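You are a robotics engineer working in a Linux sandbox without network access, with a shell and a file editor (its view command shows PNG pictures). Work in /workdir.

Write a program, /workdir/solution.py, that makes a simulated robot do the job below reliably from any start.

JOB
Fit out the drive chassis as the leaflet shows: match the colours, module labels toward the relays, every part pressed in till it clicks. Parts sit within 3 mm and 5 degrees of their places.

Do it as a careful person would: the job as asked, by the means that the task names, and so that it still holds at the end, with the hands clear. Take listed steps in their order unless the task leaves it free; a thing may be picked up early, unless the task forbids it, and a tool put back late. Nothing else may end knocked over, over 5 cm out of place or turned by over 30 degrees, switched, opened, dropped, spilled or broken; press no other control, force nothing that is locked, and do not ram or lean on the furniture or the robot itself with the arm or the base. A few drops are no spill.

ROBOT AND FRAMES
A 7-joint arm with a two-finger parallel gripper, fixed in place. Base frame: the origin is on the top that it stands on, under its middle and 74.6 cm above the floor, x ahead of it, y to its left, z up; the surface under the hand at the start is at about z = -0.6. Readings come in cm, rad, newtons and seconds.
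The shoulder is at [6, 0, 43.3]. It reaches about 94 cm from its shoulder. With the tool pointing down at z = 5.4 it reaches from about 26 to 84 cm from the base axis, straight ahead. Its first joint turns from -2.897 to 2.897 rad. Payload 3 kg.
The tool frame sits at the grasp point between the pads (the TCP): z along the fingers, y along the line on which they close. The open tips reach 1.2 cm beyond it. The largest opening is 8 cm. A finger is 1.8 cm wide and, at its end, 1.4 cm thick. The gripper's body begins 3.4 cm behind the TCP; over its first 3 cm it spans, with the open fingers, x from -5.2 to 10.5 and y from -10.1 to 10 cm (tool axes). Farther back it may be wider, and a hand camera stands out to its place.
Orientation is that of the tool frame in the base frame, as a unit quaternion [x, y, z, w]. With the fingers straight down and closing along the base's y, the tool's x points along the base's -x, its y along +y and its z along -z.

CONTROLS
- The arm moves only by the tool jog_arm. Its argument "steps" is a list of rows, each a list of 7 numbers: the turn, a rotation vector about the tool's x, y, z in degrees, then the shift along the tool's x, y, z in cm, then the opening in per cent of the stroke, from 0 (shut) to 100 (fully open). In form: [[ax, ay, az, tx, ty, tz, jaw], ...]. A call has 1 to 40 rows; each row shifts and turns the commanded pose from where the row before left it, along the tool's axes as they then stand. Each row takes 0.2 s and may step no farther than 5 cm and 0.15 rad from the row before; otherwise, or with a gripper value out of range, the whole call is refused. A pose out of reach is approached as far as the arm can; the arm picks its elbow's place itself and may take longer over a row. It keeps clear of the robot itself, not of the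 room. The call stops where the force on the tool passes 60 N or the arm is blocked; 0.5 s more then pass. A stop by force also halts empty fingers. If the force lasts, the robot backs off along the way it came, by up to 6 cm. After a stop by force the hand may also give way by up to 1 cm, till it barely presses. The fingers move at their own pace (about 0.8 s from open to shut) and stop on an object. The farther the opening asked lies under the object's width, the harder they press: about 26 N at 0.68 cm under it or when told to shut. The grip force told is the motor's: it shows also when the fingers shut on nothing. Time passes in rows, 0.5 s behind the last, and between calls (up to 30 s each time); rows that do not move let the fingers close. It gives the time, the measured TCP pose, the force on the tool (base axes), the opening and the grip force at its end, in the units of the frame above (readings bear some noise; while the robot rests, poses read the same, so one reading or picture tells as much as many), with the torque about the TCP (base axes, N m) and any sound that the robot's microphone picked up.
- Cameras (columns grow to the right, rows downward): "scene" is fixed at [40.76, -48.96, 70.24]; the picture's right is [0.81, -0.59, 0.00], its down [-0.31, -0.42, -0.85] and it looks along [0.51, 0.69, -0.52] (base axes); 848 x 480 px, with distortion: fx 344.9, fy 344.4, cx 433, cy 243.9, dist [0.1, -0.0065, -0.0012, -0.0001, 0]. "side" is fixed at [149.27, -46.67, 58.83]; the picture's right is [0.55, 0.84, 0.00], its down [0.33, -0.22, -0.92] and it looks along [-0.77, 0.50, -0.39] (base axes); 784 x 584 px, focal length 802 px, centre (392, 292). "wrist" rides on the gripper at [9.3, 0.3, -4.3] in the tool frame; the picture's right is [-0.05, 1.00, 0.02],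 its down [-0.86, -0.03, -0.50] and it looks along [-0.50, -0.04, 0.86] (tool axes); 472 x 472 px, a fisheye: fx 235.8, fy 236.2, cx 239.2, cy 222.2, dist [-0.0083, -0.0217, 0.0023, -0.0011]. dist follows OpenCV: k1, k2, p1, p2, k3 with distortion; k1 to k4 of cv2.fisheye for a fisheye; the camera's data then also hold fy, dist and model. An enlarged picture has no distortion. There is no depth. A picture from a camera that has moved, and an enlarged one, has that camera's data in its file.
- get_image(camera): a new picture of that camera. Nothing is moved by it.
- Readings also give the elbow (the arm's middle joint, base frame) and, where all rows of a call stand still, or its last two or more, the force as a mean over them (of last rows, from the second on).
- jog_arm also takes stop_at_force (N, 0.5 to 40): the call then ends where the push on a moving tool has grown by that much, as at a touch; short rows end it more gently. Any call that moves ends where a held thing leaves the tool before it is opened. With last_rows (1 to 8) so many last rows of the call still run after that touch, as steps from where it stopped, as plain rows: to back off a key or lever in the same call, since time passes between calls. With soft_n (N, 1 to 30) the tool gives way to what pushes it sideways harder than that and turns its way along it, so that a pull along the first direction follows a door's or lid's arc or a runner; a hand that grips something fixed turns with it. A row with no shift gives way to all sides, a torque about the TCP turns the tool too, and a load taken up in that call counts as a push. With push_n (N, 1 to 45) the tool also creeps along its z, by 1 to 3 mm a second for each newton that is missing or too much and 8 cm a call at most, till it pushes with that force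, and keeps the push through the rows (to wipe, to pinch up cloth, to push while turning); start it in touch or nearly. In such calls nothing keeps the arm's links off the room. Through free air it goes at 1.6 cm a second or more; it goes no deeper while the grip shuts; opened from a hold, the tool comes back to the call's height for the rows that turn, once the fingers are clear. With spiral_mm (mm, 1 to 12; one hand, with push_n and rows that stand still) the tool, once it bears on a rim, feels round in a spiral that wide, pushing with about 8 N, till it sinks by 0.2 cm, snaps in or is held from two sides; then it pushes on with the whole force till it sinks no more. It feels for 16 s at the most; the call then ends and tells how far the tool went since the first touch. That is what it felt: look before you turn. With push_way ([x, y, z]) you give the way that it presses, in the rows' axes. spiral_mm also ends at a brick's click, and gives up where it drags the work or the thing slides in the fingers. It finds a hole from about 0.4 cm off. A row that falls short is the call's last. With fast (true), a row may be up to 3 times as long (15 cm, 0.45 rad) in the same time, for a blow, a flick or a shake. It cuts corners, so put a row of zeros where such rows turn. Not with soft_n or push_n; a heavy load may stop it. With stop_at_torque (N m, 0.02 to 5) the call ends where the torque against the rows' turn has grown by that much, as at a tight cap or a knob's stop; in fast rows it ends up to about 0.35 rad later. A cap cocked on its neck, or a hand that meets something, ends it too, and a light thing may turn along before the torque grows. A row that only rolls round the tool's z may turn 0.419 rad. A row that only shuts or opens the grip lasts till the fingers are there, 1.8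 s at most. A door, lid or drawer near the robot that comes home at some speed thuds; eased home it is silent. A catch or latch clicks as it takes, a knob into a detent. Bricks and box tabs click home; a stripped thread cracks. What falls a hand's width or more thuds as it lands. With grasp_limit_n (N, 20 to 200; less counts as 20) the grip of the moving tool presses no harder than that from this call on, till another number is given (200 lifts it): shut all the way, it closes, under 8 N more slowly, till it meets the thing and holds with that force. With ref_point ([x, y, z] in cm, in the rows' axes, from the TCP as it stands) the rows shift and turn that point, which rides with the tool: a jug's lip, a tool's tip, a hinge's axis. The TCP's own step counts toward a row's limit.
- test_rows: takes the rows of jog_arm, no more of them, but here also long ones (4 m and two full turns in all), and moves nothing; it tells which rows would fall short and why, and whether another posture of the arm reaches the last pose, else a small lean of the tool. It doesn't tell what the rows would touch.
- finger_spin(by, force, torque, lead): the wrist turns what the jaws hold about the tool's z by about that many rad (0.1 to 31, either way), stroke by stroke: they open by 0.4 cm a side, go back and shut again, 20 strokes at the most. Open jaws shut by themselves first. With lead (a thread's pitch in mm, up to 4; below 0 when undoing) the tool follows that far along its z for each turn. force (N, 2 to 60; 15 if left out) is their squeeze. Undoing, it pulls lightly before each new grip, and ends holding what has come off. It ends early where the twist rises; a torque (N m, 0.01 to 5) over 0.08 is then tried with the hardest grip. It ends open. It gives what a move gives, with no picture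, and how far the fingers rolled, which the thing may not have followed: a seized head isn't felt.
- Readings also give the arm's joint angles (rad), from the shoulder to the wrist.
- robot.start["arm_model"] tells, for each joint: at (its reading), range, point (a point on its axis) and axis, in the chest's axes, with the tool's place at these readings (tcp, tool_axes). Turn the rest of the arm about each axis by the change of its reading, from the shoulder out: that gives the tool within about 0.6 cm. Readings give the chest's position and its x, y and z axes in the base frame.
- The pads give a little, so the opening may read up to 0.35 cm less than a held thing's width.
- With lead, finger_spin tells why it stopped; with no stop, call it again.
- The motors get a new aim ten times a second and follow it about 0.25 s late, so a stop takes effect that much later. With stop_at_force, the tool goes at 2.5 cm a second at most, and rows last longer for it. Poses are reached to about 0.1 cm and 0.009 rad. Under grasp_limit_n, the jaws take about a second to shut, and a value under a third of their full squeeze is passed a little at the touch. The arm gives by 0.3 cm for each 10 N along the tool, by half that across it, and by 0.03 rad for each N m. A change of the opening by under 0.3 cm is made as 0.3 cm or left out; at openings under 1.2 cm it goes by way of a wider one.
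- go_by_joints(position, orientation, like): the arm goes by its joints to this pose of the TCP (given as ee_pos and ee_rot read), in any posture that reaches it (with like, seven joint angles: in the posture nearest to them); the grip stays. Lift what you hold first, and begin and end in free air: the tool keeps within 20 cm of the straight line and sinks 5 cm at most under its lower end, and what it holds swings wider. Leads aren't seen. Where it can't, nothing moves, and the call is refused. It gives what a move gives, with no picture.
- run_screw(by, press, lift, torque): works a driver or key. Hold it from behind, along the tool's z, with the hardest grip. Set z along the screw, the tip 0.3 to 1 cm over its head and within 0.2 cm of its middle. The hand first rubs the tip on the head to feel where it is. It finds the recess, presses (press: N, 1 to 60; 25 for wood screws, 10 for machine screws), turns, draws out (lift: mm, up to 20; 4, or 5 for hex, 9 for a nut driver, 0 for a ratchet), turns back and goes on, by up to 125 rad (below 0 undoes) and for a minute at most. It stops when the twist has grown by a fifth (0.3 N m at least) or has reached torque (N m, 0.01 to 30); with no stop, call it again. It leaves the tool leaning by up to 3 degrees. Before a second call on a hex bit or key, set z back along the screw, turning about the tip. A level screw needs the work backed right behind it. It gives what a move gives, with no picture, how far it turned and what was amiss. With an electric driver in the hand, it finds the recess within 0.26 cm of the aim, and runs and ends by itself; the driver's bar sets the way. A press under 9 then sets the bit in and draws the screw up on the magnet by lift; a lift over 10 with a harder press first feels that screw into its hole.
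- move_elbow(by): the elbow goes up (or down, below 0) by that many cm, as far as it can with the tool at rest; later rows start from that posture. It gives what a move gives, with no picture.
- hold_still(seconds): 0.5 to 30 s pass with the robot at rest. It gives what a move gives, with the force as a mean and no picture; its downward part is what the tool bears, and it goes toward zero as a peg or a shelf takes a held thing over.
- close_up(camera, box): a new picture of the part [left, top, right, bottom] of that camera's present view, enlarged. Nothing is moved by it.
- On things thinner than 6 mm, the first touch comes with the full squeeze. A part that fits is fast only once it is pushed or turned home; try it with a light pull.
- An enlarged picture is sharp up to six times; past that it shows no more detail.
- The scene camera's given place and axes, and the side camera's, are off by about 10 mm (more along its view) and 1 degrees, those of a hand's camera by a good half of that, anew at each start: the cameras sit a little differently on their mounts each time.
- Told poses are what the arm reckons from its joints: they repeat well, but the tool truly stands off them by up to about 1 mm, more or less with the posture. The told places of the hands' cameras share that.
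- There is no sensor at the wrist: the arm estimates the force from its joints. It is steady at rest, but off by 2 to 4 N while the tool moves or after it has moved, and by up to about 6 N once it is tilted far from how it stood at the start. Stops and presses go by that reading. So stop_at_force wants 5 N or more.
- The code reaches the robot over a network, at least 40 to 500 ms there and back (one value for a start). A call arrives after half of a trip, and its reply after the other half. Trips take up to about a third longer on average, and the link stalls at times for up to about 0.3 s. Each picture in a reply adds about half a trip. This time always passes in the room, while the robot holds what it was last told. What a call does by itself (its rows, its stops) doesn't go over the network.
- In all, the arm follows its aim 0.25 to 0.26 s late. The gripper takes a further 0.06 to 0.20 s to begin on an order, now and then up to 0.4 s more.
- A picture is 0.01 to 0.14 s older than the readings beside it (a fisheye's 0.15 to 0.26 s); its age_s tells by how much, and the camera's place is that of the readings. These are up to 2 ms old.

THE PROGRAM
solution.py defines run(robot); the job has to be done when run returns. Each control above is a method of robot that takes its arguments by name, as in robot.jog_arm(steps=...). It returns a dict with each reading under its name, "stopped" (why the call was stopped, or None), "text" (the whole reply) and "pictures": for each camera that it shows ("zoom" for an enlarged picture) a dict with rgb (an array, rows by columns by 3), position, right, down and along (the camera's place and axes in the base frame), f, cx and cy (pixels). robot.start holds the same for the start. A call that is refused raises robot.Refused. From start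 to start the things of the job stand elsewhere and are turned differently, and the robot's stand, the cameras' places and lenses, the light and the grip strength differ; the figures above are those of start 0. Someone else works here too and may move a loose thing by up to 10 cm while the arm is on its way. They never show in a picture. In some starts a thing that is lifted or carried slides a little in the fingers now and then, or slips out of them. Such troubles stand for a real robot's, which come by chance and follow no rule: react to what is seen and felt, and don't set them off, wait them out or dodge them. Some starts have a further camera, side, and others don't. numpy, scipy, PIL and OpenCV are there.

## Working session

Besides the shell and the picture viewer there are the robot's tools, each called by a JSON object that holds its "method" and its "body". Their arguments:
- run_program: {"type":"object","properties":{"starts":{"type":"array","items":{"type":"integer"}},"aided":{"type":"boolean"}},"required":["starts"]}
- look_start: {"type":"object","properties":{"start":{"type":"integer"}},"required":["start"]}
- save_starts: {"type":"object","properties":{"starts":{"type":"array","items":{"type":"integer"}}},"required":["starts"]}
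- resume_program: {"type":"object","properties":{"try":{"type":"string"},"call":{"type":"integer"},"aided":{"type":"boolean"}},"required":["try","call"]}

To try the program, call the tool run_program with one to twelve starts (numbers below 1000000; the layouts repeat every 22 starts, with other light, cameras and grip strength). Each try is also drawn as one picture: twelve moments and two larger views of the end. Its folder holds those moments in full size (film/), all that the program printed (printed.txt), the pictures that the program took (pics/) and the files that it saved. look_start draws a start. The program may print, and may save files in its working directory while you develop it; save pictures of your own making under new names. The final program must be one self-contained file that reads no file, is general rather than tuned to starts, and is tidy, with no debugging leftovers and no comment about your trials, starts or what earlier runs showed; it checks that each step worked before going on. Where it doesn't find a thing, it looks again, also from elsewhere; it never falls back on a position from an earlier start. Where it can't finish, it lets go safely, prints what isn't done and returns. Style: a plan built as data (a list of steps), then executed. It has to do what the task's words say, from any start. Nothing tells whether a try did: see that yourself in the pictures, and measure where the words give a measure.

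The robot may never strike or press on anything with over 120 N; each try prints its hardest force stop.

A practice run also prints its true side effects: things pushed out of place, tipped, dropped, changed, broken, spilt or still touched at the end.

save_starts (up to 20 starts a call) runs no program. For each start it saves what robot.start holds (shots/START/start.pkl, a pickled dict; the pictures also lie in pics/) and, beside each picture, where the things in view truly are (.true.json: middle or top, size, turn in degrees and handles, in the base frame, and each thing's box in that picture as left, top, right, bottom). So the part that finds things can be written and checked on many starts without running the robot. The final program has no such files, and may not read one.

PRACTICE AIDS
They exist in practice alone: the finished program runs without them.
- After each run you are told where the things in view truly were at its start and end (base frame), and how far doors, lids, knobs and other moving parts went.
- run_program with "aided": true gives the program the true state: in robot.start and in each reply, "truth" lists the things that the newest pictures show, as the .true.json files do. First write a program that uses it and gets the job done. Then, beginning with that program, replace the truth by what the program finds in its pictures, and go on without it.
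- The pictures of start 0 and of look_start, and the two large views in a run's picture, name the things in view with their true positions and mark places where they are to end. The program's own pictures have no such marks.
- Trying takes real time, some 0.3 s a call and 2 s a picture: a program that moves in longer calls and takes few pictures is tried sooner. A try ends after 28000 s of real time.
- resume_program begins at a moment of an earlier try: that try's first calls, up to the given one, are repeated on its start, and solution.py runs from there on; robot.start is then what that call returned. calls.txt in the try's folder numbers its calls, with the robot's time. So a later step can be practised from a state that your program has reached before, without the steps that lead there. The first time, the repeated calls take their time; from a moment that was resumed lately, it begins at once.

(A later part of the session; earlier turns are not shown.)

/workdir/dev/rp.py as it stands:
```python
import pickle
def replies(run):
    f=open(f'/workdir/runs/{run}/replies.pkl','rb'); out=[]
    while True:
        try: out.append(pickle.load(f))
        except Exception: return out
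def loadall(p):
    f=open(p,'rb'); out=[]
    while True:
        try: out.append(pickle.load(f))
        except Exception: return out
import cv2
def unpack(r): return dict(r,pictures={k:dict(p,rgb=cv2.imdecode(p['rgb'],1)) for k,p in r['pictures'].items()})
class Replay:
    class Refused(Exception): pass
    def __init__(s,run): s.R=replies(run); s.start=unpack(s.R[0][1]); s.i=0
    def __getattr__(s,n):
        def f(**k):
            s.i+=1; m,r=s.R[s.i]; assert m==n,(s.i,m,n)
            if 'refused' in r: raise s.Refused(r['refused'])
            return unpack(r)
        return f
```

```bash
cd /workdir/dev; cat src/40_arm.py; cat h.py; cat lg
```

```text
# ---------------------------------------------------------------- the arm

STRAIGHTEST_ELBOW, FARTHEST_LEFT = 0.6, 1.95
GRIP_FORCE = 25


class Setback(Exception):
    """A step didn't go as planned; the scene has to be looked at again."""


class Refusal(Setback):
    """The robot turned a move down."""


class Kinematics:
    """Forward and inverse kinematics, for many postures at a time."""

    def __init__(self, start):
        model = start["arm_model"]
        chest = pose(np.array(start["chest axes"]).T, start["chest position"])
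        self.zero = np.array(model["at"])
        self.low, self.high = np.array(model["range"]).T
        self.points = apply(chest, model["point"])
        self.axes = unit(np.array(model["axis"]) @ chest[:3, :3].T)
        self.tool = chest @ pose(np.array(model["tool_axes"]).T, model["tcp"])
        self.shoulder = self.points[1]

    def forward(self, q):
        """Tool poses, and a point on each joint's axis and its direction."""
        T, points, axes = pose(at=np.zeros((len(q), 3))), [], []
        for point, axis, angle in zip(self.points, self.axes, (q - self.zero).T):
            points.append(T[:, :3, :3] @ point + T[:, :3, 3])
            axes.append(T[:, :3, :3] @ axis)
            K, angle = np.cross(np.eye(3), axis), angle[:, None, None]
            R = np.eye(3) + np.sin(angle) * K + (1 - np.cos(angle)) * (K @ K)
            T = T @ pose(R, point - R @ point)
        return T @ self.tool, np.stack(points, 1), np.stack(axes, 1)

    def jacobian(self, q):
        T, points, axes = self.forward(q)
        return T, np.concatenate([np.cross(axes, T[:, None, :3, 3] - points) / 30, axes], 2).transpose(0, 2, 1)

    def crowding(self, q):
        """How far each joint is into the last 0.6 rad of its range, with a sign."""
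        return np.maximum(q - self.high + 0.6, 0) + np.minimum(q - self.low - 0.6, 0)

    def solve(self, targets, q, easing=14):
        """Postures for the targets, from the seeds q, and which of them reach."""
        q = np.array(np.broadcast_to(q, (len(targets), 7)))
        low, high = self.low + 0.1, self.high - 0.1
        low[3], high[0] = STRAIGHTEST_ELBOW, FARTHEST_LEFT
        for step in range(easing + 10):
            T, J = self.jacobian(q)
            if step > easing:
                J *= ((low < q) & (q < high))[:, None]
            error = np.c_[(targets[:, :3, 3] - T[:, :3, 3]) / 30,
                          turn_vector(targets[:, :3, :3] @ T[:, :3, :3].transpose(0, 2, 1))]
            ease = -(q * (0, 0, 0.35, 0, 0.08, 0, 0) + self.crowding(q))[..., None] * (step < easing)
            Jt = J.transpose(0, 2, 1)
            damping = np.eye(6) * (3e-3 if step < easing else 5e-4)
            change = (Jt @ np.linalg.solve(J @ Jt + damping, error[..., None] - J @ ease) + ease)[..., 0]
            q = np.clip(q + change / np.maximum(1, np.abs(change).max(1, keepdims=True) / 0.6), low, high)
        return q, np.linalg.norm(error, axis=1) < 3e-3

    def strain(self, q):
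        """A cost for postures that are twisted, near a joint's end or nearly singular."""
        weakest = np.linalg.svd(self.jacobian(q)[1], compute_uv=False)[:, -1]
        return (0.6 * np.abs(q[:, 2]) + 0.3 * np.abs(q[:, 4]) + 5 * (self.crowding(q) ** 2).sum(1)
                + 8 * np.maximum(0.22 - weakest, 0))

    def seeds(self, targets):
        """Six postures to start from for each target."""
        way = targets[:, :3, 3] - 15 * targets[:, :3, 2] - self.shoulder
        wrists = [(0, 0.4), (0, -2.2), (1.3, -0.8), (1.3, -2.8), (-1.3, 1.2), (-1.3, -1.2)]
        q = np.array([[(0, 0.5, 0, 2.0, roll, 0.8, spin) for roll, spin in wrists]] * len(targets))
        q[:, :, 0] = np.arctan2(way[:, 1], way[:, 0])[:, None]
        return q

    def link_room(self, q, obstacles):
        """How far the elbow, forearm and wrist stay from the obstacles."""
        _, points, axes = self.forward(q)
        elbow, wrist, along, across = points[:, 3], points[:, 5], axes[:, 4], axes[:, 5]
        balls = [(elbow, 9.0), (wrist, 5.5), (wrist + 7.5 * across, 6.0), (wrist + 8 * across - 8 * along, 4.5),
                 (wrist + 5 * across - 16 * along, 5.0), (wrist - 23 * along, 6.5), (wrist - 32 * along, 7.0)]
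        return np.min([obstacles.distances(at).min(0) - radius for at, radius in balls], axis=0)

    def postures(self, targets, obstacles, near=None, lift=0.0):
        """The easiest posture for each target from which the tool can rise by lift, and its cost: infinite if none."""
        seeds = self.seeds(targets)
        count = seeds.shape[1]
        targets = np.repeat(targets, count, 0)
        q, reached = self.solve(targets, seeds.reshape(-1, 7))
        if lift and reached.any():
            reached[reached.copy()] = self.solve(shifted(targets[reached], lift * Z), q[reached], 3)[1]
        cost = self.strain(q) + (0 if near is None else 0.05 * np.abs(q - near).sum(1))
        cost = np.where(reached & (self.link_room(q, obstacles) > 1.0), cost, np.inf).reshape(-1, count)
        return q.reshape(-1, count, 7)[np.arange(len(cost)), cost.argmin(1)], cost.min(1)

    def halfway(self, a, b):
        """A posture between these two, at their mean height, with the line on which the fingers close level."""
        A, T, B = self.forward(np.linspace(a, b, 3))[0]
        levelling = np.arcsin(T[2, 1].clip(-1, 1)) * unit(np.cross(Z, T[:3, 1]))
        return self.solve(nudged(T, np.r_[levelling, ((A + B) / 2 - T)[2, 3] * Z])[None], (a + b) / 2, 0)[0][0]

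    def level_way(self, a, b, splits=3):
        """Postures that lead from a to b with that line kept nearly level."""
        slopes = np.abs(self.forward(np.linspace(a, b, 9))[0][:, 2, 1])
        if splits == 0 or slopes.max() < max(slopes[0], slopes[-1]) + 0.12:
            return [b]
        middle = self.halfway(a, b)
        return self.level_way(a, middle, splits - 1) + self.level_way(middle, b, splits - 1)


def room_for(boxes, tools, obstacles, enough=3.0):
    """The clearance of each box that rides on the tool, for each of the tool's poses."""
    return obstacles.clearance(tools[..., None, :, :] @ boxes.poses, boxes.halves, enough)


class Arm:
    """Moves the robot and takes its wrist pictures."""

    STROKE = 8.0

    def __init__(self, robot):
        self.robot = robot
        self.model = Kinematics(robot.start)
        self.opening = self.STROKE
        self.load = Boxes()
        self.clicked = False
        self.read(robot.start)
        self.aim = self.tool
        self.lens = View(robot.start["pictures"]["wrist"])
        self.told_mount = inverse(self.tool) @ self.lens.told
        self.mount_error = np.eye(4)

    @property
    def mount(self):
        return self.told_mount @ self.mount_error

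    @property
    def holding(self):
        return self.opening == 0 and self.width > 0.3

    def read(self, reply):
        self.tool = pose(Rotation.from_quat(reply["ee_rot"]).as_matrix(), reply["ee_pos"])
        self.joints = np.array(reply["joint angles"])
        self.width = reply["grip_width"]
        self.force = np.array(reply["force"])

    def command(self, name, goal, **arguments):
        """Sends a moving call. Gives why it was stopped, if it was."""
        try:
            reply = getattr(self.robot, name)(**arguments)
        except self.robot.Refused as refusal:
            raise Refusal(f"a move was refused: {refusal}") from None
        self.read(reply)
        for sound in re.findall(r"\b(snap|click|pop)", " ".join(re.findall("heard:.*", reply["text"]))):
            self.clicked = sound != "pop"
        self.aim = self.tool if reply["stopped"] or goal is None else goal
        return reply["stopped"]

    def jog(self, goal, pace=1.5, **options):
        """A straight move of the commanded pose, at pace cm a row."""
        spin, way = turn_vector(self.aim[:3, :3].T @ goal[:3, :3]), goal[:3, 3] - self.aim[:3, 3]
        count = min(40, int(max(np.linalg.norm(way) / pace, np.linalg.norm(spin) / 0.1)) + 1)
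        rows = [[*(spin / count / DEG), *(way / count @ self.aim[:3, :3] @ turn(spin * i / count)),
                 100 * self.opening / self.STROKE] for i in range(count)]
        return self.command("jog_arm", goal, steps=np.array(rows).tolist(), **options)

    def glide(self, goal, pace, **options):
        """A straight move that isn't to be stopped."""
        if why := self.jog(goal, pace, **options):
            raise Setback(why)

    def grip(self, opening):
        self.opening = float(np.clip(opening, 0, self.STROKE))
        self.jog(self.aim, grasp_limit_n=GRIP_FORCE)

    def settle(self):
        self.command("hold_still", self.aim, seconds=0.5)

    def route(self, goal, q, obstacles):
        """Postures that lead to q clear of the obstacles, or None.

        A part is carried level: should it come loose, it then drops clear instead of wedging and shooting out.
        """
        riders = hand_boxes(max(self.width, self.opening)) + self.load

        def room(postures):
            tools = self.model.forward(postures)[0]
            return np.minimum(room_for(riders, tools, obstacles).min(1), self.model.link_room(postures, obstacles))

        ends = np.array([self.joints, q])
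        at_ends = room(ends)

        def clear(a, b):
            postures = np.linspace(a, b, int(np.abs(a - b).max() / 0.025) + 2)
            from_ends = np.abs(postures[:, None] - ends).max(2)
            return (room(postures) > np.minimum(1.5, (at_ends - 0.15 + 2 * from_ends).min(1))).all()

        def by_way_of(*stops):
            legs = zip((self.joints, *stops), (*stops, q))
            stops = [posture for a, b in legs for posture in (self.model.level_way(a, b) if self.holding else [b])]
            return stops if all(clear(a, b) for a, b in zip([self.joints] + stops, stops)) else None

        def raised(T, posture, height, outward):
            away = unit((T[:3, 3] - self.model.shoulder) * (1, 1, 0))
            found, reached = self.model.solve(shifted(T, Z * max(0, height - T[2, 3]) + outward * away)[None], posture, 3)
            return found[0] if reached[0] else posture

        if way := by_way_of():
            return way
        top = max(self.tool[2, 3], goal[2, 3])
        for rise, outward in ((2, 0), (6, 0), (11, 0), (11, 8), (18, 5), (26, 5), (36, 5), (36, -6)):
            first, last = raised(self.tool, self.joints, top + rise, outward), raised(goal, q, top + rise, outward)
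            middle = self.model.halfway(first, last)
            middle = raised(self.model.forward(middle[None])[0][0], middle, top + rise, outward)
            for stops in ([last], [first], [first, last], [first, middle, last]):
                if way := by_way_of(*stops):
                    return way
        return None

    def travel(self, goal, obstacles, q=None):
        """Goes by the joints to the goal. Tells whether there was a way."""
        if q is None:
            found, cost = self.model.postures(goal[None], obstacles, self.joints)
            if np.isinf(cost[0]) or room_for(hand_boxes(self.width) + self.load, goal, obstacles).min() < 1.0:
                return False
            q = found[0]
        stops = self.route(goal, q, obstacles)
        try:
            for posture in stops or ():
                self.swing(posture, goal if posture is q else None)
        except Refusal:
            return False
        return stops is not None

    def swing(self, q, goal=None, longest=1.5):
        """A move by the joints, in legs short enough for the arm to take the direct way."""
        postures = np.linspace(self.joints, q, int(np.abs(q - self.joints).max() / longest) + 2)[1:]
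        tools = self.model.forward(postures)[0]
        if goal is not None:
            tools[-1] = goal
        for T, posture in zip(tools, postures):
            try:
                why = self.command("go_by_joints", T, position=T[:3, 3].tolist(), like=posture.tolist(),
                                   orientation=Rotation.from_matrix(T[:3, :3]).as_quat().tolist())
            except Refusal:
                if longest < 0.3:
                    raise
                why = self.swing(posture, T, longest / 2.5)
            if why:
                raise Setback(why)

    def develop(self, picture):
        view = View(picture)
        view.camera = view.told @ self.mount_error
        view.hand = hand_boxes(self.width + 0.4)[:7].moved(self.tool).grown(0.1)
        return view

    def wide_view(self):
        return self.develop(self.robot.get_image(camera="wrist")["pictures"]["wrist"])

    def close_view(self, point, radius):
        """An enlarged picture of what lies within the radius of the point."""
        lens = self.lens
        lens.camera = self.tool @ self.mount
        half = max(30, lens.focal[0] * np.arctan2(radius, np.linalg.norm(point - lens.eye)))
        half = min(half, 0.55 * lens.focal[0])
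        off = lens.project(point) - lens.centre
        while np.linalg.norm(np.abs(off) + half) > 0.92 * lens.focal[0]:
            off *= 0.95
        box = np.clip([lens.centre + off - half, lens.centre + off + half], 0, lens.size)
        reply = self.robot.close_up(camera="wrist", box=[int(v) for v in box.ravel()])
        return self.develop(reply["pictures"]["zoom"])

    def facing_down(self, point, yaw=0.0, pitch=0.0, roll=0.0):
        """Tool axes over the point; at zero degrees the camera is on the robot's side."""
        inward = turn(Z * yaw * DEG) @ unit((self.model.shoulder - point) * (1, 1, 0))
        return np.column_stack([inward, np.cross(inward, Z), -Z]) @ turn(X * roll * DEG) @ turn(Y * pitch * DEG)

    def with_camera_at(self, eye, axes):
        return pose(axes, eye - axes @ self.mount[:3, 3])


import pickle, time, traceback, os
np.set_printoptions(precision=2,suppress=True,linewidth=250)
class H:
    n=0; pic=0; bench=None; log=None; t0=time.time(); events=[]; truth={}
def L(*a):
    if H.log: print(f'[{H.n}]',*a,file=H.log,flush=True)
def P(T): return 'None' if T is None else f'{T[:3,3]} up{T[2,:3]}'
class Spy:
    def __init__(s,r): s.r=r; s.start=r.start; s.Refused=r.Refused; s.f=open('replies.pkl','wb'); s.keep('start',r.start)
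    def keep(s,n,rep):
        t=rep.get('truth') or []
        for x in (t.get('things',[]) if isinstance(t,dict) else t):
            key=(x['name'],tuple(x['centre']),x.get('yaw'),x.get('tilt'))
            if key not in H.truth: H.truth[key]=1; L('   truth',*key)
        rep=dict(rep); rep['pictures']={k:dict(p,rgb=cv2.imencode('.png',p['rgb'],[cv2.IMWRITE_PNG_COMPRESSION,1])[1].ravel()) for k,p in (rep.get('pictures') or {}).items()}
        pickle.dump((n,rep),s.f); s.f.flush()
    def __getattr__(s,n):
        def f(**k):
            H.n+=1
            try: rep=getattr(s.r,n)(**k)
            except s.Refused as e: L('   REFUSED',n,str(e)[:200]); pickle.dump((n,{'refused':str(e)}),s.f); raise
            s.keep(n,rep)
            if 'ee_pos' in rep:
                H.F=max(getattr(H,'F',0),rep['force'][2])
                o={a:b for a,b in k.items() if a in ('stop_at_force',)}
                txt=' '.join(l.split(';')[0].replace('the force on the tool changed by as much as was asked','touch') for l in rep['text'].split('\n') if l.split(':')[0] not in rep or l[:5] in ('heard','stopp'))
                L('   .',n[:3],len(k.get('steps',())),*o.values(),np.array(rep['ee_pos']),'F',np.round(rep['force']),'w',rep['grip_width'],round(rep['finger_force']),txt[:260])
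            return rep
        return f
def wrap(cls,name,before=None,after=None):
    f=getattr(cls,name)
    def g(self,*a,**k):
        c=before(self,*a,**k) if before else None
        r=f(self,*a,**k)
        if after: after(self,r,c,*a,**k)
        return r
    setattr(cls,name,g)
def saym(p,m):
    if m is None: return 'NONE'
    t=p.T@m.grip.tools; u=m.T@m.grip.tools; ax=abs(m.grip.tools[:3,1]); sg=lambda t:'%+d'%(np.degrees(np.arccos(min(1,-t[2,2])))*np.sign(t[2,0]))
    return f"{'xyz'[ax.argmax()]}{sg(t)}/{sg(u)} o{m.grip.openings-m.grip.widths:.1f} w{m.grip.widths:.2f}>{'seat' if m.holder is p.holder else 'slot' if m.holder else 'stand' if m.T[2,2]>.9 else 'lie'}:{m.cost:.0f} tcp{m.grip.tools[:3,3]} to{m.T[:3,3]}"
def D(A,B,R=np.eye(3)): return f'd{(A[:3,3]-B[:3,3])@R} r{np.round(turn_vector(A[:3,:3]@B[:3,:3].T)@R/DEG,1)}'
def note(self,*a): L('SETBACK',*a); H.events.append(f'{H.n}'+('s' if 'left the tool' in a[0] else 'R' if 'refused' in a[0] else ':'+str(a[0])[-16:]))
Setback.__init__=lambda self,*a:(note(self,*a),Exception.__init__(self,*a))[1]
wrap(Bench,'__init__',after=lambda s,*a:setattr(H,'bench',s))
wrap(Bench,'find_fixtures',after=lambda s,*a:L('FIXTURES',round(s.scale,3),round(s.table,2),[P(t.T)[:20] for t in s.fixtures],round(time.time()-H.t0)))
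wrap(Bench,'fit_part',after=lambda s,r,*a,**k:setattr(H,'score',max(r[1],getattr(H,'score',0))))
def z(*a,**k): H.score=0
wrap(Bench,'inspect',z,lambda s,r,c,p,x:L('INSPECT',p.name,x,round(H.score,2),P(p.T)))
wrap(Planner,'choose',after=lambda s,r,*a,**k:L('PLAN',s.part.name,saym(s.part,r),round(time.time()-H.t0)))
wrap(Handler,'sight',lambda s,*a:(z(),s.part.T)[1],lambda s,r,c,*a:L('  sight',round(H.score,2),D(s.part.T,c)))
wrap(Handler,'measure',lambda s,*a:(z(),s.arm.tool@inverse(s.grip.tools))[1],lambda s,r,c,*a:L('  measure',round(H.score,2),D(s.part.T,c,s.arm.tool[:3,:3]),P(s.part.T)))
wrap(Planner,'drag',after=lambda s,r,c,w,*a:L('DRAG',s.part.name,round(w,1),r and (P(r[0]),r[1])))
wrap(Handler,'check_seated',lambda s:z(),lambda s,*a:L('  CHECK',s.part.name,s.part.seated,round(H.score,2)))
wrap(Handler,'push',lambda s,*a:setattr(H,'F',0),lambda s,r,c,g,*a:L('  push',r,s.arm.clicked,'peak',H.F,'left %.2f'%(s.arm.tool[2,3]-g[2,3])))
_fp=fit_pose
def fit_pose(*a,**k):
    r=_fp(*a,**k); H.agree=max(r[1],getattr(H,'agree',0)); H.last=(a,r); return r
wrap(Bench,'refit',lambda s,h,*a:(setattr(H,'agree',0),h.T)[1],lambda s,r,c,h,*a:L('  refit',h.name,round(H.agree,2),D(h.T,c)))
wrap(Handler,'let_go',after=lambda s,*a:L('  let go at',P(s.part.T),'in holder',(inverse(s.part.holder.T)@s.part.T)[:3,3]/s.bench.scale-s.part.place,'click',s.arm.clicked))
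wrap(Arm,'develop',after=lambda s,r,*a:setattr(r,'n',H.n))
def snap(label,thing,T,views):
    b=H.bench; things=b.fixtures+b.parts
    pickle.dump(dict(n=H.n,label=label,i=things.index(thing),T=T,Ts=[t.T for t in things],seated=[t.seated for t in things],scale=b.scale,tool=b.arm.tool,joints=b.arm.joints,width=b.arm.width,mount=b.arm.mount_error,
        views=[dict(v.__dict__,rgb=None,hand=(v.hand.poses,v.hand.halves)) for v in views],palette=vars(b.palette),edge=None if H.edge else b.from_edge),H.snaps); H.snaps.flush(); H.edge=True
H.edge=False; H.snapped=-1
def snap_fit(s,part,T,views,*a,**k):
    if H.snapped!=H.n:
        names=[f.name for f in traceback.extract_stack()]
        H.snapped=H.n; snap(([n for n in ('sight','measure','inspect','check_seated') if n in names]+['other'])[0],part,T,views)
wrap(Bench,'fit_part',snap_fit)
wrap(Bench,'refit',lambda s,h,views,*a:snap('refit',h,h.T,views))
wrap(Planner,'__init__',lambda s,b,p,*a,**k:snap('plan',p,p.T,[]))
_run=run
def run(robot):
    H.log=open('log.txt','w'); H.snaps=open('snaps.pkl','wb')
    import contextlib
    try:
        with contextlib.redirect_stdout(H.log): _run(Spy(robot))
    except Exception: L(traceback.format_exc()); print(traceback.format_exc()[-300:])
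    print(H.n,round(time.time()-H.t0),''.join('+' if p.seated else '-' for p in H.bench.parts),' '.join(H.events)[:300])
#!/bin/bash
# lg run from to [pattern-to-drop]
awk -v a=$2 -v b=$3 '{n=substr($1,2,length($1)-2)+0; if(substr($1,1,1)!="[") n=m; m=n; if(n>=a&&n<=b) print}' /workdir/runs/$1/log.txt | grep -vE "${4:-ZZZZ}" | sed 's/  */ /g' | cut -c1-${W:-170}
```

```bash
cd /workdir/dev; ls /workdir/runs | tail -14; grep -E "DRAG|SETBACK|PLAN|INSPECT white mod|truth.*white.*module|truth.*module.*white" /workdir/runs/018_start151/log.txt | cut -c1-200 | head -90
```

```text
017_start152
017_start153
018_start143
018_start144
018_start145
018_start149
018_start151
018_start153
018_start154
018_start155
018_start159
018_start160
018_start161
018_start163
[0]    truth white power module (80.3, 43.1, 3.2) -118.0 15
[141] INSPECT white module [79.5  42.5   3.54] 0.93 [80.32 43.1   3.2 ] up[-0.   -0.27  0.96]
[193] DRAG relay K3 5.3 None
[193] PLAN relay K3 z+1/+0 o1.6 w4.06>lie:16 tcp[ 0.8  -0.   -0.01] to[30.   49.    0.75] 336
[216] DRAG white module 16.0 None
[216] PLAN white module NONE 371
[216] DRAG white module 16.0 None
[216] DRAG white module inf ('[78.84 43.08  8.16] up[-0.64  0.   -0.77]', array([-4.5 , -7.79,  0.  ]))
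[227]    truth white power module (80.3, 43.1, 3.2) -118.0 16
[228]    truth white power module (80.2, 42.8, 3.4) -120.0 17
[229]    truth white power module (80.0, 42.4, 3.5) -123.0 23
[230]    truth white power module (79.8, 42.0, 3.6) -127.0 33
[231]    truth white power module (79.6, 41.6, 3.6) -130.0 41
[232]    truth white power module (79.2, 40.6, 3.0) -152.0 56
[233]    truth white power module (78.4, 39.4, 2.1) 150.0 89
[245] INSPECT white module [77.35 38.22  2.33] 0.94 [78.45 39.41  2.02] up[-0.93 -0.36  0.01]
[245] DRAG white module 16.0 None
[245] PLAN white module NONE 408
[245] DRAG white module 16.0 ('[78.06 40.93  5.28] up[-0.34  0.   -0.94]', array([-8.86,  1.56,  0.  ]))
[245] PLAN orange module y-15/-15 o1.6 w6.21>stand:7 tcp[0.36 0.   1.09] to[39.  41.5  2.7] 412
[269] DRAG white module 16.0 ('[78.06 40.93  5.28] up[-0.34  0.   -0.94]', array([-8.86,  1.56,  0.  ]))
[279]    truth white power module (78.5, 39.4, 2.0) 150.0 89
[281]    truth white power module (78.4, 39.5, 2.5) 150.0 89
[282]    truth white power module (78.2, 39.6, 2.9) 150.0 90
[283]    truth white power module (77.8, 39.8, 2.9) 115.0 90
[284]    truth white power module (77.5, 39.9, 2.9) -25.0 90
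[285]    truth white power module (76.9, 40.2, 3.9) -25.0 90
[286]    truth white power module (78.0, 39.5, 2.3) 150.0 90
[287]    truth white power module (78.0, 39.4, 2.1) 150.0 90
[302] INSPECT white module [71.19 40.79  1.03] 0.5 None
[353] INSPECT white module [77.5  39.5   1.14] 0.93 [78.01 39.39  2.14] up[-0.92 -0.4   0.01]
[353] DRAG white module 16.0 ('[77.05 39.39  5.48] up[ 0.34  0.   -0.94]', array([-8.86,  1.56,  0.  ]))
[362]    truth white power module (78.1, 39.3, 2.1) 150.0 90
[363]    truth white power module (77.9, 39.4, 2.6) 150.0 90
[364]    truth white power module (77.7, 39.5, 2.9) -17.0 90
[365]    truth white power module (77.7, 39.5, 2.8) 150.0 90
[366]    truth white power module (78.0, 39.4, 2.1) 150.0 91
[373] INSPECT white module [76.27 39.63  2.07] 0.94 [77.99 39.43  2.15] up[-0.92 -0.4  -0.  ]
[373] DRAG white module 16.0 ('[77.03 39.43  5.5 ] up[ 0.34  0.   -0.94]', array([-8.86,  1.56,  0.  ]))
[381]    truth white power module (78.0, 39.4, 2.1) 151.0 91
[383]    truth white power module (77.8, 39.5, 2.7) 150.0 90
[384]    truth white power module (77.6, 39.6, 2.9) 146.0 90
[385]    truth white power module (77.4, 39.7, 3.3) -22.0 91
[386]    truth white power module (77.3, 39.8, 3.5) -16.0 92
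[387]    truth white power module (77.9, 39.3, 2.1) 150.0 90
[397] INSPECT white module [72.44 40.29  1.02] 0.93 [77.93 39.3   2.19] up[-0.92 -0.4   0.01]
[397] DRAG white module 16.0 ('[76.97 39.3   5.53] up[ 0.34  0.   -0.94]', array([-8.86,  1.56,  0.  ]))
[405]    truth white power module (78.0, 39.3, 2.1) 150.0 90
[407]    truth white power module (77.7, 39.4, 2.8) 150.0 90
[408]    truth white power module (77.6, 39.5, 2.9) 100.0 90
[409]    truth white power module (77.4, 39.5, 3.0) -23.0 90
[410]    truth white power module (76.8, 39.6, 3.8) -30.0 90
[411]    truth white power module (77.9, 39.2, 2.2) 152.0 91
[412]    truth white power module (77.9, 39.2, 2.2) 150.0 91
[424] INSPECT white module [72.31 40.17  1.19] 0.92 [77.88 39.23  2.15] up[-0.92 -0.39 -0.02]
[424] DRAG white module 7.5 ('[76.92 39.23  5.47] up[ 0.34  0.   -0.94]', array([-8.86,  1.56,  0.  ]))
[432]    truth white power module (77.9, 39.2, 2.1) 150.0 91
[433]    truth white power module (77.9, 39.2, 2.1) 151.0 91
[434]    truth white power module (77.7, 39.3, 2.7) 150.0 90
[435]    truth white power module (77.5, 39.4, 2.9) -19.0 90
[436]    truth white power module (77.3, 39.5, 3.3) -25.0 90
[437]    truth white power module (77.1, 39.6, 3.7) -23.0 90
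[438]    truth white power module (78.0, 39.0, 2.2) 158.0 89
[439]    truth white power module (78.0, 39.0, 2.1) 151.0 91
[448] INSPECT white module [72.3  40.2   1.18] 0.91 [78.03 39.03  2.09] up[-0.93 -0.37 -0.01]
[448] DRAG white module 8.1 ('[77.05 38.92  5.37] up[ 0.34  0.   -0.94]', array([-9.87,  3.59,  0.  ]))
[457]    truth white power module (78.1, 39.0, 2.1) 153.0 90
[458]    truth white power module (77.8, 39.1, 2.8) 150.0 90
[459]    truth white power module (77.5, 39.2, 3.1) -27.0 90
[461]    truth white power module (77.1, 39.4, 3.8) -27.0 90
[462]    truth white power module (78.1, 38.9, 2.1) 150.0 88
[472] INSPECT white module [72.33 41.06  1.01] 0.0 None
[522] INSPECT white module [78.   39.    1.14] 0.95 [78.15 38.91  2.08] up[-0.93 -0.36  0.03]
[522] DRAG white module 16.0 ('[77.18 38.8   5.33] up[ 0.34  0.   -0.94]', array([-9.87,  3.59,  0.  ]))
[530]    truth white power module (78.2, 38.9, 2.0) 150.0 89
[532]    truth white power module (77.9, 39.0, 2.8) 150.0 90
[533]    truth white power module (77.6, 39.1, 2.9) -32.0 90
[534]    truth white power module (77.4, 39.2, 3.4) -28.0 91
[535]    truth white power module (78.2, 38.0, 2.1) 142.0 90
[536]    truth white power module (78.3, 37.8, 2.0) 143.0 89
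[546] INSPECT white module [72.41 41.02  1.09] 0.0 None
[596] INSPECT white module [78.   38.    1.14] 0.96 [78.3  37.82  1.99] up[-0.94 -0.34  0.01]
[596] DRAG white module 16.0 ('[77.32 37.71  5.18] up[ 0.34  0.   -0.94]', array([-9.87,  3.59,  0.  ]))
[604]    truth white power module (78.3, 37.9, 1.9) 150.0 87
[606]    truth white power module (78.2, 38.0, 2.8) 150.0 90
[607]    truth white power module (77.7, 38.0, 2.9) 130.0 90
[608]    truth white power module (77.5, 38.1, 3.1) -36.0 90
[609]    truth white power module (77.8, 37.8, 2.0) 150.0 87
[622] INSPECT white module [71.01 40.41  0.95] 0.0 None
[672] INSPECT white module [77.5  38.    1.14] 0.97 [77.81 37.83  2.02] up[-0.94 -0.33  0.05]
```

```bash
cd /workdir/dev; W=130 ./lg 018_start151 269 290; W=130 ./lg 018_start151 424 441;  cat src/20_shapes.py
```

```text
[269] . jog 5 [39.27 41.66 11.23] F [0. 1. 1.] w 7.39 0 
[269] DRAG white module 16.0 ('[78.06 40.93 5.28] up[-0.34 0. -0.94]', array([-8.86, 1.56, 0. ]))
[270] . jog 1 [39.27 41.68 11.19] F [0. 1. 1.] w 0.0 26 
[271] . go_ 0 [39.23 41.67 13.27] F [-0. 0. 2.] w 0.0 25 
[272] . go_ 0 [59.86 46.01 11.68] F [-0. 0. 2.] w 0.0 25 
[273] . go_ 0 [78.11 40.9 11.26] F [2. 1. 1.] w 0.0 26 
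[274] . hol 0 [78.09 40.93 11.28] F [2. 1. 0.] w 0.0 25 
[275] sight 0.95 d[ 0. -0.03 0.05] r[-0. 0. 0.1]
[276] . jog 9 12 [78.07 40.9 7.21] F [ 1. -0. 0.] w 0.0 25 
[277] sight 0.96 d[ 0. 0.01 -0.01] r[-0. 0. -0.]
[278] . jog 2 [78.04 40.91 6.87] F [ 3. 0. -1.] w 0.0 26 
[279] truth white power module (78.5, 39.4, 2.0) 150.0 89
[279] . jog 19 7 [78.09 40.92 5.76] F [ 1. -0. 1.] w 0.0 25 stopped in row 13: touch
[280] . jog 1 18 [78.12 40.94 5.75] F [ 2. -0. 5.] w 0.0 25 
[281] truth white power module (78.4, 39.5, 2.5) 150.0 89
[281] . jog 3 18 [77.29 41.2 5.73] F [4. 2. 4.] w 0.0 25 
[282] truth white power module (78.2, 39.6, 2.9) 150.0 90
[282] . jog 3 18 [76.29 41.33 5.61] F [2. 2. 4.] w 0.0 25 
[283] truth white power module (77.8, 39.8, 2.9) 115.0 90
[283] . jog 3 18 [75.51 41.42 5.61] F [0. 1. 7.] w 0.0 25 
[284] truth white power module (77.5, 39.9, 2.9) -25.0 90
[284] . jog 3 18 [74.65 41.53 5.63] F [ 3. -3. 7.] w 0.0 26 
[285] truth white power module (76.9, 40.2, 3.9) -25.0 90
[285] . jog 3 18 [73.72 41.94 5.75] F [4. 2. 7.] w 0.0 26 
[286] truth white power module (78.0, 39.5, 2.3) 150.0 90
[286] . jog 3 18 [72.72 41.95 5.41] F [1. 2. 0.] w 0.0 26 
[287] truth white power module (78.0, 39.4, 2.1) 150.0 90
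[287] . jog 3 18 [71.83 42.11 5.1 ] F [4. 1. 1.] w 0.0 25 
[288] . jog 3 18 [70.95 42.27 4.85] F [2. 0. 1.] w 0.0 26 
[289] . jog 3 18 [70.01 42.47 4.62] F [2. 0. 1.] w 0.0 25 
[290] . jog 6 [70.03 42.46 6.55] F [ 2. 0. -0.] w 0.0 26 
[424] INSPECT white module [72.31 40.17 1.19] 0.92 [77.88 39.23 2.15] up[-0.92 -0.39 -0.02]
[424] DRAG white module 7.5 ('[76.92 39.23 5.47] up[ 0.34 0. -0.94]', array([-8.86, 1.56, 0. ]))
[425] . jog 1 [64.21 47.68 14.69] F [ 2. -2. 0.] w 0.0 0 
[426] . go_ 0 [76.95 39.21 11.51] F [-0. 1. 0.] w 0.0 0 
[427] . hol 0 [76.94 39.21 11.49] F [-0. 2. -0.] w 0.0 0 
[428] sight 0.97 d[ 0.01 -0.01 -0. ] r[-0. -0. 0.1]
[429] . jog 9 12 [76.88 39.25 7.26] F [-2. 0. 1.] w 0.0 0 
[430] sight 0.98 d[-0. -0. 0.04] r[-0. -0. -0.]
[431] . jog 1 [76.94 39.26 7.01] F [-2. 0. 2.] w 0.0 0 
[432] truth white power module (77.9, 39.2, 2.1) 150.0 91
[432] . jog 19 7 [76.95 39.24 5.74] F [1. 1. 0.] w 0.0 0 stopped in row 16: touch
[433] truth white power module (77.9, 39.2, 2.1) 151.0 91
[433] . jog 1 18 [76.97 39.25 5.74] F [ 0. -0. 5.] w 0.0 0 
[434] truth white power module (77.7, 39.3, 2.7) 150.0 90
[434] . jog 3 18 [76.2 39.49 5.68] F [4. 3. 2.] w 0.03 1 
[435] truth white power module (77.5, 39.4, 2.9) -19.0 90
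[435] . jog 3 18 [75.27 39.51 5.61] F [5. 1. 5.] w 0.0 1 
[436] truth white power module (77.3, 39.5, 3.3) -25.0 90
[436] . jog 3 18 [74.43 39.76 5.67] F [3. 3. 5.] w 0.0 0 
[437] truth white power module (77.1, 39.6, 3.7) -23.0 90
[437] . jog 3 18 [73.45 39.91 5.54] F [2. 4. 5.] w 0.0 0 
[438] truth white power module (78.0, 39.0, 2.2) 158.0 89
[438] . jog 3 18 [72.52 39.98 5.28] F [ 0. 0. -2.] w 0.0 0 
[439] truth white power module (78.0, 39.0, 2.1) 151.0 91
[439] . jog 3 18 [71.59 40.08 4.91] F [ 2. -1. -0.] w 0.0 0 
[440] . jog 3 18 [70.75 40.33 4.62] F [ 1. -1. 1.] w 0.0 0 
[441] . jog 6 [70.7 40.31 6.63] F [ 1. -1. -1.] w 0.0 0 
# ---------------------------------------------------------------- the things of the job

BOARD_TOP, TRAY_TOP = 1.6, 2.0
MODULE_X, MODULE_Y = (-8.4, -2.8, 2.8, 8.4), 3.6
RELAY_X, FUSE_X, BATTERY_X, FRONT_Y = (-9.0, -4.8, -0.6), (3.2, 6.2), 9.6, -4.8
PLUG_ON_MODULE = (0, 1.3, 3.65)
MODULE_FOOT_Y, FUSE_SHOULDER = 0.8, 0.6
FOOT_LENGTH = {"module": 0.9, "plug": 0.8, "relay": 0.8, "fuse": 1.0, "battery": 1.05}
SLOPE_WHEN_LYING = {"fuse": 0.075, "relay": -0.017}
MODULE_LABELS = [(x, -0.9, 3.4) for x in MODULE_X]
FUSE_LABELS = [(x, -7.3, 2.2) for x in FUSE_X]
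LABELS = MODULE_LABELS + FUSE_LABELS + [(x, -7.3, 2.0) for x in RELAY_X] + [(BATTERY_X, -7.3, 2.4)]
NARROW_SLOTS = ([(x, 7.0, 0.52, 2.53) for x in (-1.0, 3.5)]
                + [(x, y, 1.12, 2.53) for x, y in ((-6, -9), (0, -9), (6, -9), (0, -1.5))])
TRAY_SLOTS = {
    "module tray": [(x, y, 1.12, 3.73) for x in (-4.2, 4.2) for y in (-5.4, 7.0)],
    "plug tray": NARROW_SLOTS + [(x, y, 1.52, 2.13) for x, y in ((-6, -1.5), (6, -1.5), (-6, 7))],
}
LEAFLET_FACE = pose(turn(X * 60 * DEG), (0, 0, 0.5))
ROBOT_STAND = Boxes(pose(at=[(-4, 0, 3), (3, 0, 30)]), [(19.5, 22.5, 7.5), (10, 12, 22)])


def chassis_shape(scale):
    shape = Shape(scale, 0.4)
    shape.solid(24, 17.6, (0, 1.4))
    shape.box(23, 16.6, (1.4, BOARD_TOP), joined=[-Z])
    for x, y, width in LABELS:
        shape.patch(span(x, width), span(y, 1.12), level(BOARD_TOP))
    for x in MODULE_X:
        shape.box(span(x, 2.2), span(MODULE_Y, 6.56), (BOARD_TOP, 2.6), joined=[-Z, Y, -Y])
        shape.patch(span(x, 1.26), span(MODULE_Y + MODULE_FOOT_Y, 3.84), level(2.6))
        for end in (-1, 1):
            lip, wall, back = MODULE_Y + end * np.array([2.6, 3.28, 3.6])
            shape.box(span(x, 3.32), (wall, back), (BOARD_TOP, 4.55), joined=[-Z, Z, -end * Y])
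            for side in (-1, 1):
                shape.box(span(x + side * 1.51, 0.3), (lip, wall), (BOARD_TOP, 4.55),
                          joined=[-Z, Z, end * Y, -side * X])
    sockets = [(x, 2.4, 3.0, 1.66, 2.26, 2.48) for x in RELAY_X] + [(x, 1.4, 3.4, 0.65, 2.65, 2.68) for x in FUSE_X]
    for x, width, length, hole_width, hole_length, top in sockets:
        shape.box(span(x, width), span(FRONT_Y, length), (BOARD_TOP, top), joined=[-Z])
        shape.patch(span(x, hole_width), span(FRONT_Y, hole_length), level(top))
    shape.solid(span(BATTERY_X, 2.2), span(FRONT_Y, 2.2), (BOARD_TOP, 2.72))
    for radius in (0.91, 1.23):
        shape.ring(BATTERY_X, FRONT_Y, 2.72, radius)
    return shape.done()


def tray_shape(scale, name):
    shape = Shape(scale, 0.4)
    shape.box(20, 26, (0, TRAY_TOP), joined=[-Z])
    for x, y, width, length in TRAY_SLOTS[name]:
        shape.patch(span(x, width), span(y, length), level(TRAY_TOP))
    return shape.done()


def leaflet_shape():
    shape = Shape(1.0, 1.0)
    corners = apply(LEAFLET_FACE, [(-21, 0, 0), (21, 0, 0), (21, 30, 0), (-21, 30, 0)])
    for a, b in zip(corners, np.roll(corners, 1, 0)):
        shape.line(a, b, LEAFLET_FACE[:3, 2], LEAFLET_FACE[:3, 2])
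    shape.solids = Boxes(LEAFLET_FACE @ pose(at=(0, 15, -0.3)), (21, 15.3, 0.3))
    shape.solid(42, (0, 19.3), (0, 0.4))
    for height in (5, 10, 15, 20):
        shape.solid(30, (0.6 * height, 19.3), (0, height))
    return shape.done()


def part_shape(scale, kind):
    """Parts stand with z up, their thin side along x and a module's label toward -y."""
    shape = Shape(scale, 0.3 if kind == "module" else 0.15)

    def foot(width, y, low, high, paint):
        shape.box(width, y, (low + 0.18, high), paint, joined=[Z])
        shape.box(width - 0.2, (y[0] + 0.1, y[1] - 0.1), (low, low + 0.18), paint, joined=[Z])

    if kind == "module":
        shape.box(2.6, 6.4, (-2.2, 2.2), "body", 0.13, joined=[Z])
        shape.box(2.6, (-3.2, -0.6), (2.2, 3.1), "body", 0.13, joined=[-Z, Y])
        shape.box(2.6, (-0.6, 3.2), (2.2, 3.1), "body", joined=[-Z, -Y])
        foot(1.0, span(MODULE_FOOT_Y, 3.6), -3.1, -2.2, "metal")
        shape.patch(1.26, span(1.3, 2.66), level(3.1), paint="mixed")
        shape.patch(2.1, (-2.7, -1.3), level(3.1), paint="mixed")
        shape.patch(2.1, level(-3.2), (0.75, 2.13), -Y, "mixed")
        for side, vent in itertools.product((-1, 1), range(-3, 4)):
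            shape.patch(level(side * 1.31), span(0.6 * vent - 0.09, 0.22), (-1.0, 1.2), side * X, "mixed")
    elif kind == "plug":
        shape.box(1.6, 3.2, (-0.55, 1.35), "body", 0.12)
        foot(1.0, (-1.2, 1.2), -1.35, -0.55, "black")
    elif kind == "relay":
        shape.box(2.1, 2.7, (-0.7, 2.08), "body", 0.13, joined=[-Z])
        shape.box(2.2, 2.8, (-1.3, -0.7), "black", 0.1)
        foot(1.4, (-1.0, 1.0), -2.1, -1.3, "metal")
        shape.patch(0.82, 0.82, level(2.11), paint="mixed")
    elif kind == "fuse":
        shape.box(0.9, 2.9, (-0.6, 1.2), "body", 0.1, joined=[Z])
        shape.box(1.2, 3.0, (1.2, 1.6), "body", 0.1)
        foot(0.4, (-1.2, 1.2), -1.6, -0.6, "metal")
    else:
        for x, y, low in ((1.25, 1.25, -0.5), (1.25, 1.25, -1.6), (1.68, 0.6, -1.6), (0.6, 1.68, -1.6)):
            shape.solid(x, y, (low, 1.7))
        shape.ring(0, 0, 1.54, 0.84, Z, 3.08, "body")
        shape.ring(0, 0, -1.54, 0.84, -Z)
        shape.ring(0, 0, 1.7, 0.28)
        for end in (Z, -Z):
            shape.coat(scale * (1.6 * end + 0.45 * np.array([X, -X, Y, -Y])), end, "metal")
    return shape.done()


@cache
def hand_boxes(opening):
    """Three boxes for each finger, two for the body, then what stands out of it; in the tool frame."""
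    hand, inner = Shape(1.0, 1.0), opening / 2
    for side in (-1, 1):
        hand.solid(1.8, (side * inner, side * (inner + 1.4)), (-0.7, 1.2))
        hand.solids += Boxes(pose(turn(X * side * 30 * DEG), (0, side * (inner + 1.55), -1.35)), (0.9, 0.35, 1.18))
        hand.solid(2.1, (side * (inner + 1.1), side * (inner + 2.6)), (-3.4, -2.1))
    hand.solid(4.2, 20.2, (-5.5, -3.4))
    hand.solid(5.8, 20.2, (-12.5, -5.5))
    hand.solid((-5.25, -2.9), 3.1, (-8.0, -4.4))
    hand.solid(8.8, 8.8, (-27, -10.5))
    hand.solid((0, 9), (-9, 0), (-16, -11))
    camera = Boxes([pose(turn(Y * -34 * DEG), (9.25, 0, -6.4)), pose(turn(Y * -25 * DEG), (5.7, 0, -8.1))],
                   [(1.2, 1.25, 1.2), (3.3, 0.6, 0.6)])
    return hand.solids + camera
```

```bash
cd /workdir/dev; cat D.py; ls /workdir/runs/018_start151 /workdir/runs/018_start151/film; grep -n "^ *\(269\|270\|353\) " /workdir/runs/018_start151/calls.txt | cut -c1-200
```

```text
from S import *
from rp import *
class Run:
    def __init__(s,name):
        s.name=name; s.R,s.snaps=pickle.load(open(name,'rb')) if name.endswith('.pkl') else (replies(name),loadall(f'/workdir/runs/{name}/snaps.pkl')); s.start=unpack(s.R[0][1]); s.shapes={}
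    def at(s,n,label=None): return [x for x in s.snaps if x['n']<=n and (label is None or x['label']==label)][-1]
    def view(s,d):
        v=View.__new__(View); v.__dict__.update(d); v.hand=Boxes(*d['hand']); v.rgb=list(unpack(s.R[d['n']][1])['pictures'].values())[0]['rgb']; return v
    def bench(s,x):
        b=Bench(Arm(s)); b.resize(x['scale']/b.scale); b.parts=kit(b.chassis,MODULE_COLOURS,FUSE_COLOURS); a=b.arm
        a.tool=a.aim=x['tool']; a.joints=x['joints']; a.width=x['width']; a.mount_error=x['mount']
        for p in b.parts: p.shape=s.shapes.setdefault(p.kind,part_shape(b.scale,p.kind))
        for t,T,k in zip(b.fixtures+b.parts,x['Ts'],x['seated']): t.T=T; t.seated=k
        b.palette=Palette.__new__(Palette); vars(b.palette).update(x['palette']); b.from_edge=s.snaps[0]['edge']
        return b,(b.fixtures+b.parts)[x['i']],[s.view(d) for d in x['views']]
    def truth(s,n,thing,T):
        t=s.R[n][1].get('truth') or []; t=[x for x in (t.get('things',[]) if isinstance(t,dict) else t) if thing.kind in x['name']]
        return min(t,key=lambda x:np.linalg.norm(x['centre']-T[:3,3]),default=None)
def show(ims,cols=4,w=380,labels=None): montage(ims,'/workdir/pics/m1.png',cols,w,labels)
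def plan_map(b,p,c,half=20,px=500,marks=()):
    im=np.full((px,px,3),255,np.uint8); k=px/2/half
    U=lambda q:np.round(np.c_[px/2-(q[:,1]-c[1])*k,px/2-(q[:,0]-c[0])*k]).astype(np.int32)
    cs=np.array(list(itertools.product((-1,1),repeat=3)))
    for t,bx in [(None,ROBOT_STAND)]+[(t,t.boxes()) for t in b.fixtures+b.parts if t.T is not None]:
        for T,h in zip(bx.poses,bx.halves): cv2.polylines(im,[cv2.convexHull(U(apply(T,cs*h)))],True,(0,0,255) if t is p else (0,140,0) if t in b.parts else (90,90,90),1,cv2.LINE_AA)
    for a,w in marks: cv2.arrowedLine(im,*map(tuple,U(np.array([a,a+w])).tolist()),(255,0,0),1,cv2.LINE_AA)
    return im
/workdir/runs/018_start151:
calls.txt
film
film.png
log.txt
pics
printed.txt
replies.pkl
snaps.pkl
solution.py

/workdir/runs/018_start151/film:
00_0s.png
01_80s.png
02_151s.png
03_296s.png
04_580s.png
05_884s.png
06_1089s.png
07_1488s.png
08_2032s.png
09_2629s.png
10_2914s.png
11_3392s.png
269:269 461.0 s jog_arm
270:270 466.1 s jog_arm
353:353 585.8 s close_up
```

```bash
cd /workdir/dev; for r in /workdir/runs/01[5678]_start*; do c=$(grep -E "DRAG.*array" $r/log.txt | wc -l); [ $c -gt 0 ] && echo "$r $c $(grep -E 'DRAG.*array' $r/log.txt | awk '{print $3,$4}' | sort | uniq -c | tr '\n' ' ')"; done
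```

```text
/workdir/runs/015_start116 2       1 orange plug       1 white module 
/workdir/runs/015_start117 4       1 blue fuse       1 relay K3       1 teal plug       1 white plug 
/workdir/runs/015_start119 3       1 blue fuse       2 relay K1 
/workdir/runs/016_start132 3       1 red fuse       1 teal plug       1 yellow plug 
/workdir/runs/016_start134 3       1 orange plug       1 red fuse       1 teal plug 
/workdir/runs/016_start135 3       1 orange plug       1 red fuse       1 relay K1 
/workdir/runs/016_start136 5       1 blue fuse       1 relay K1       1 relay K2       2 teal module 
/workdir/runs/016_start137 2       2 red fuse 
/workdir/runs/016_start140 2       1 red fuse       1 relay K2 
/workdir/runs/016_start142 2       1 orange plug       1 relay K2 
/workdir/runs/016_start144 19       1 relay K1       1 relay K2      17 relay K3 
/workdir/runs/016_start146 2       1 red fuse       1 relay K1 
/workdir/runs/016_start147 1       1 relay K2 
/workdir/runs/016_start151 3       1 relay K2       2 white module 
/workdir/runs/016_start153 3       1 blue fuse       2 red fuse 
/workdir/runs/017_start135 3       1 orange plug       1 red fuse       1 relay K1 
/workdir/runs/017_start142 2       1 orange plug       1 relay K1 
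/workdir/runs/017_start143 2       1 relay K1       1 relay K3 
/workdir/runs/017_start144 1       1 relay K1 
/workdir/runs/017_start145 2       1 relay K1       1 relay K3 
/workdir/runs/017_start146 2       1 red fuse       1 relay K1 
/workdir/runs/017_start148 4       1 blue fuse       1 red fuse       1 relay K1       1 teal plug 
/workdir/runs/017_start150 1       1 blue fuse 
/workdir/runs/017_start152 1       1 relay K1 
/workdir/runs/018_start143 6       2 blue fuse       2 red fuse       1 relay K1       1 relay K3 
/workdir/runs/018_start144 5       1 relay K1       1 relay K2       3 relay K3 
/workdir/runs/018_start145 2       1 relay K1       1 relay K3 
/workdir/runs/018_start149 3       1 blue fuse       1 orange module       1 white plug 
/workdir/runs/018_start151 18       1 relay K2      17 white module 
/workdir/runs/018_start153 3       1 blue fuse       2 red fuse 
/workdir/runs/018_start154 4       1 blue fuse       1 orange module       1 teal plug       1 yellow plug 
/workdir/runs/018_start160 1       1 orange plug 
/workdir/runs/018_start161 4       1 blue fuse       1 relay K2       1 teal plug       1 white plug 
/workdir/runs/018_start163 3       1 blue fuse       2 relay K1 
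```

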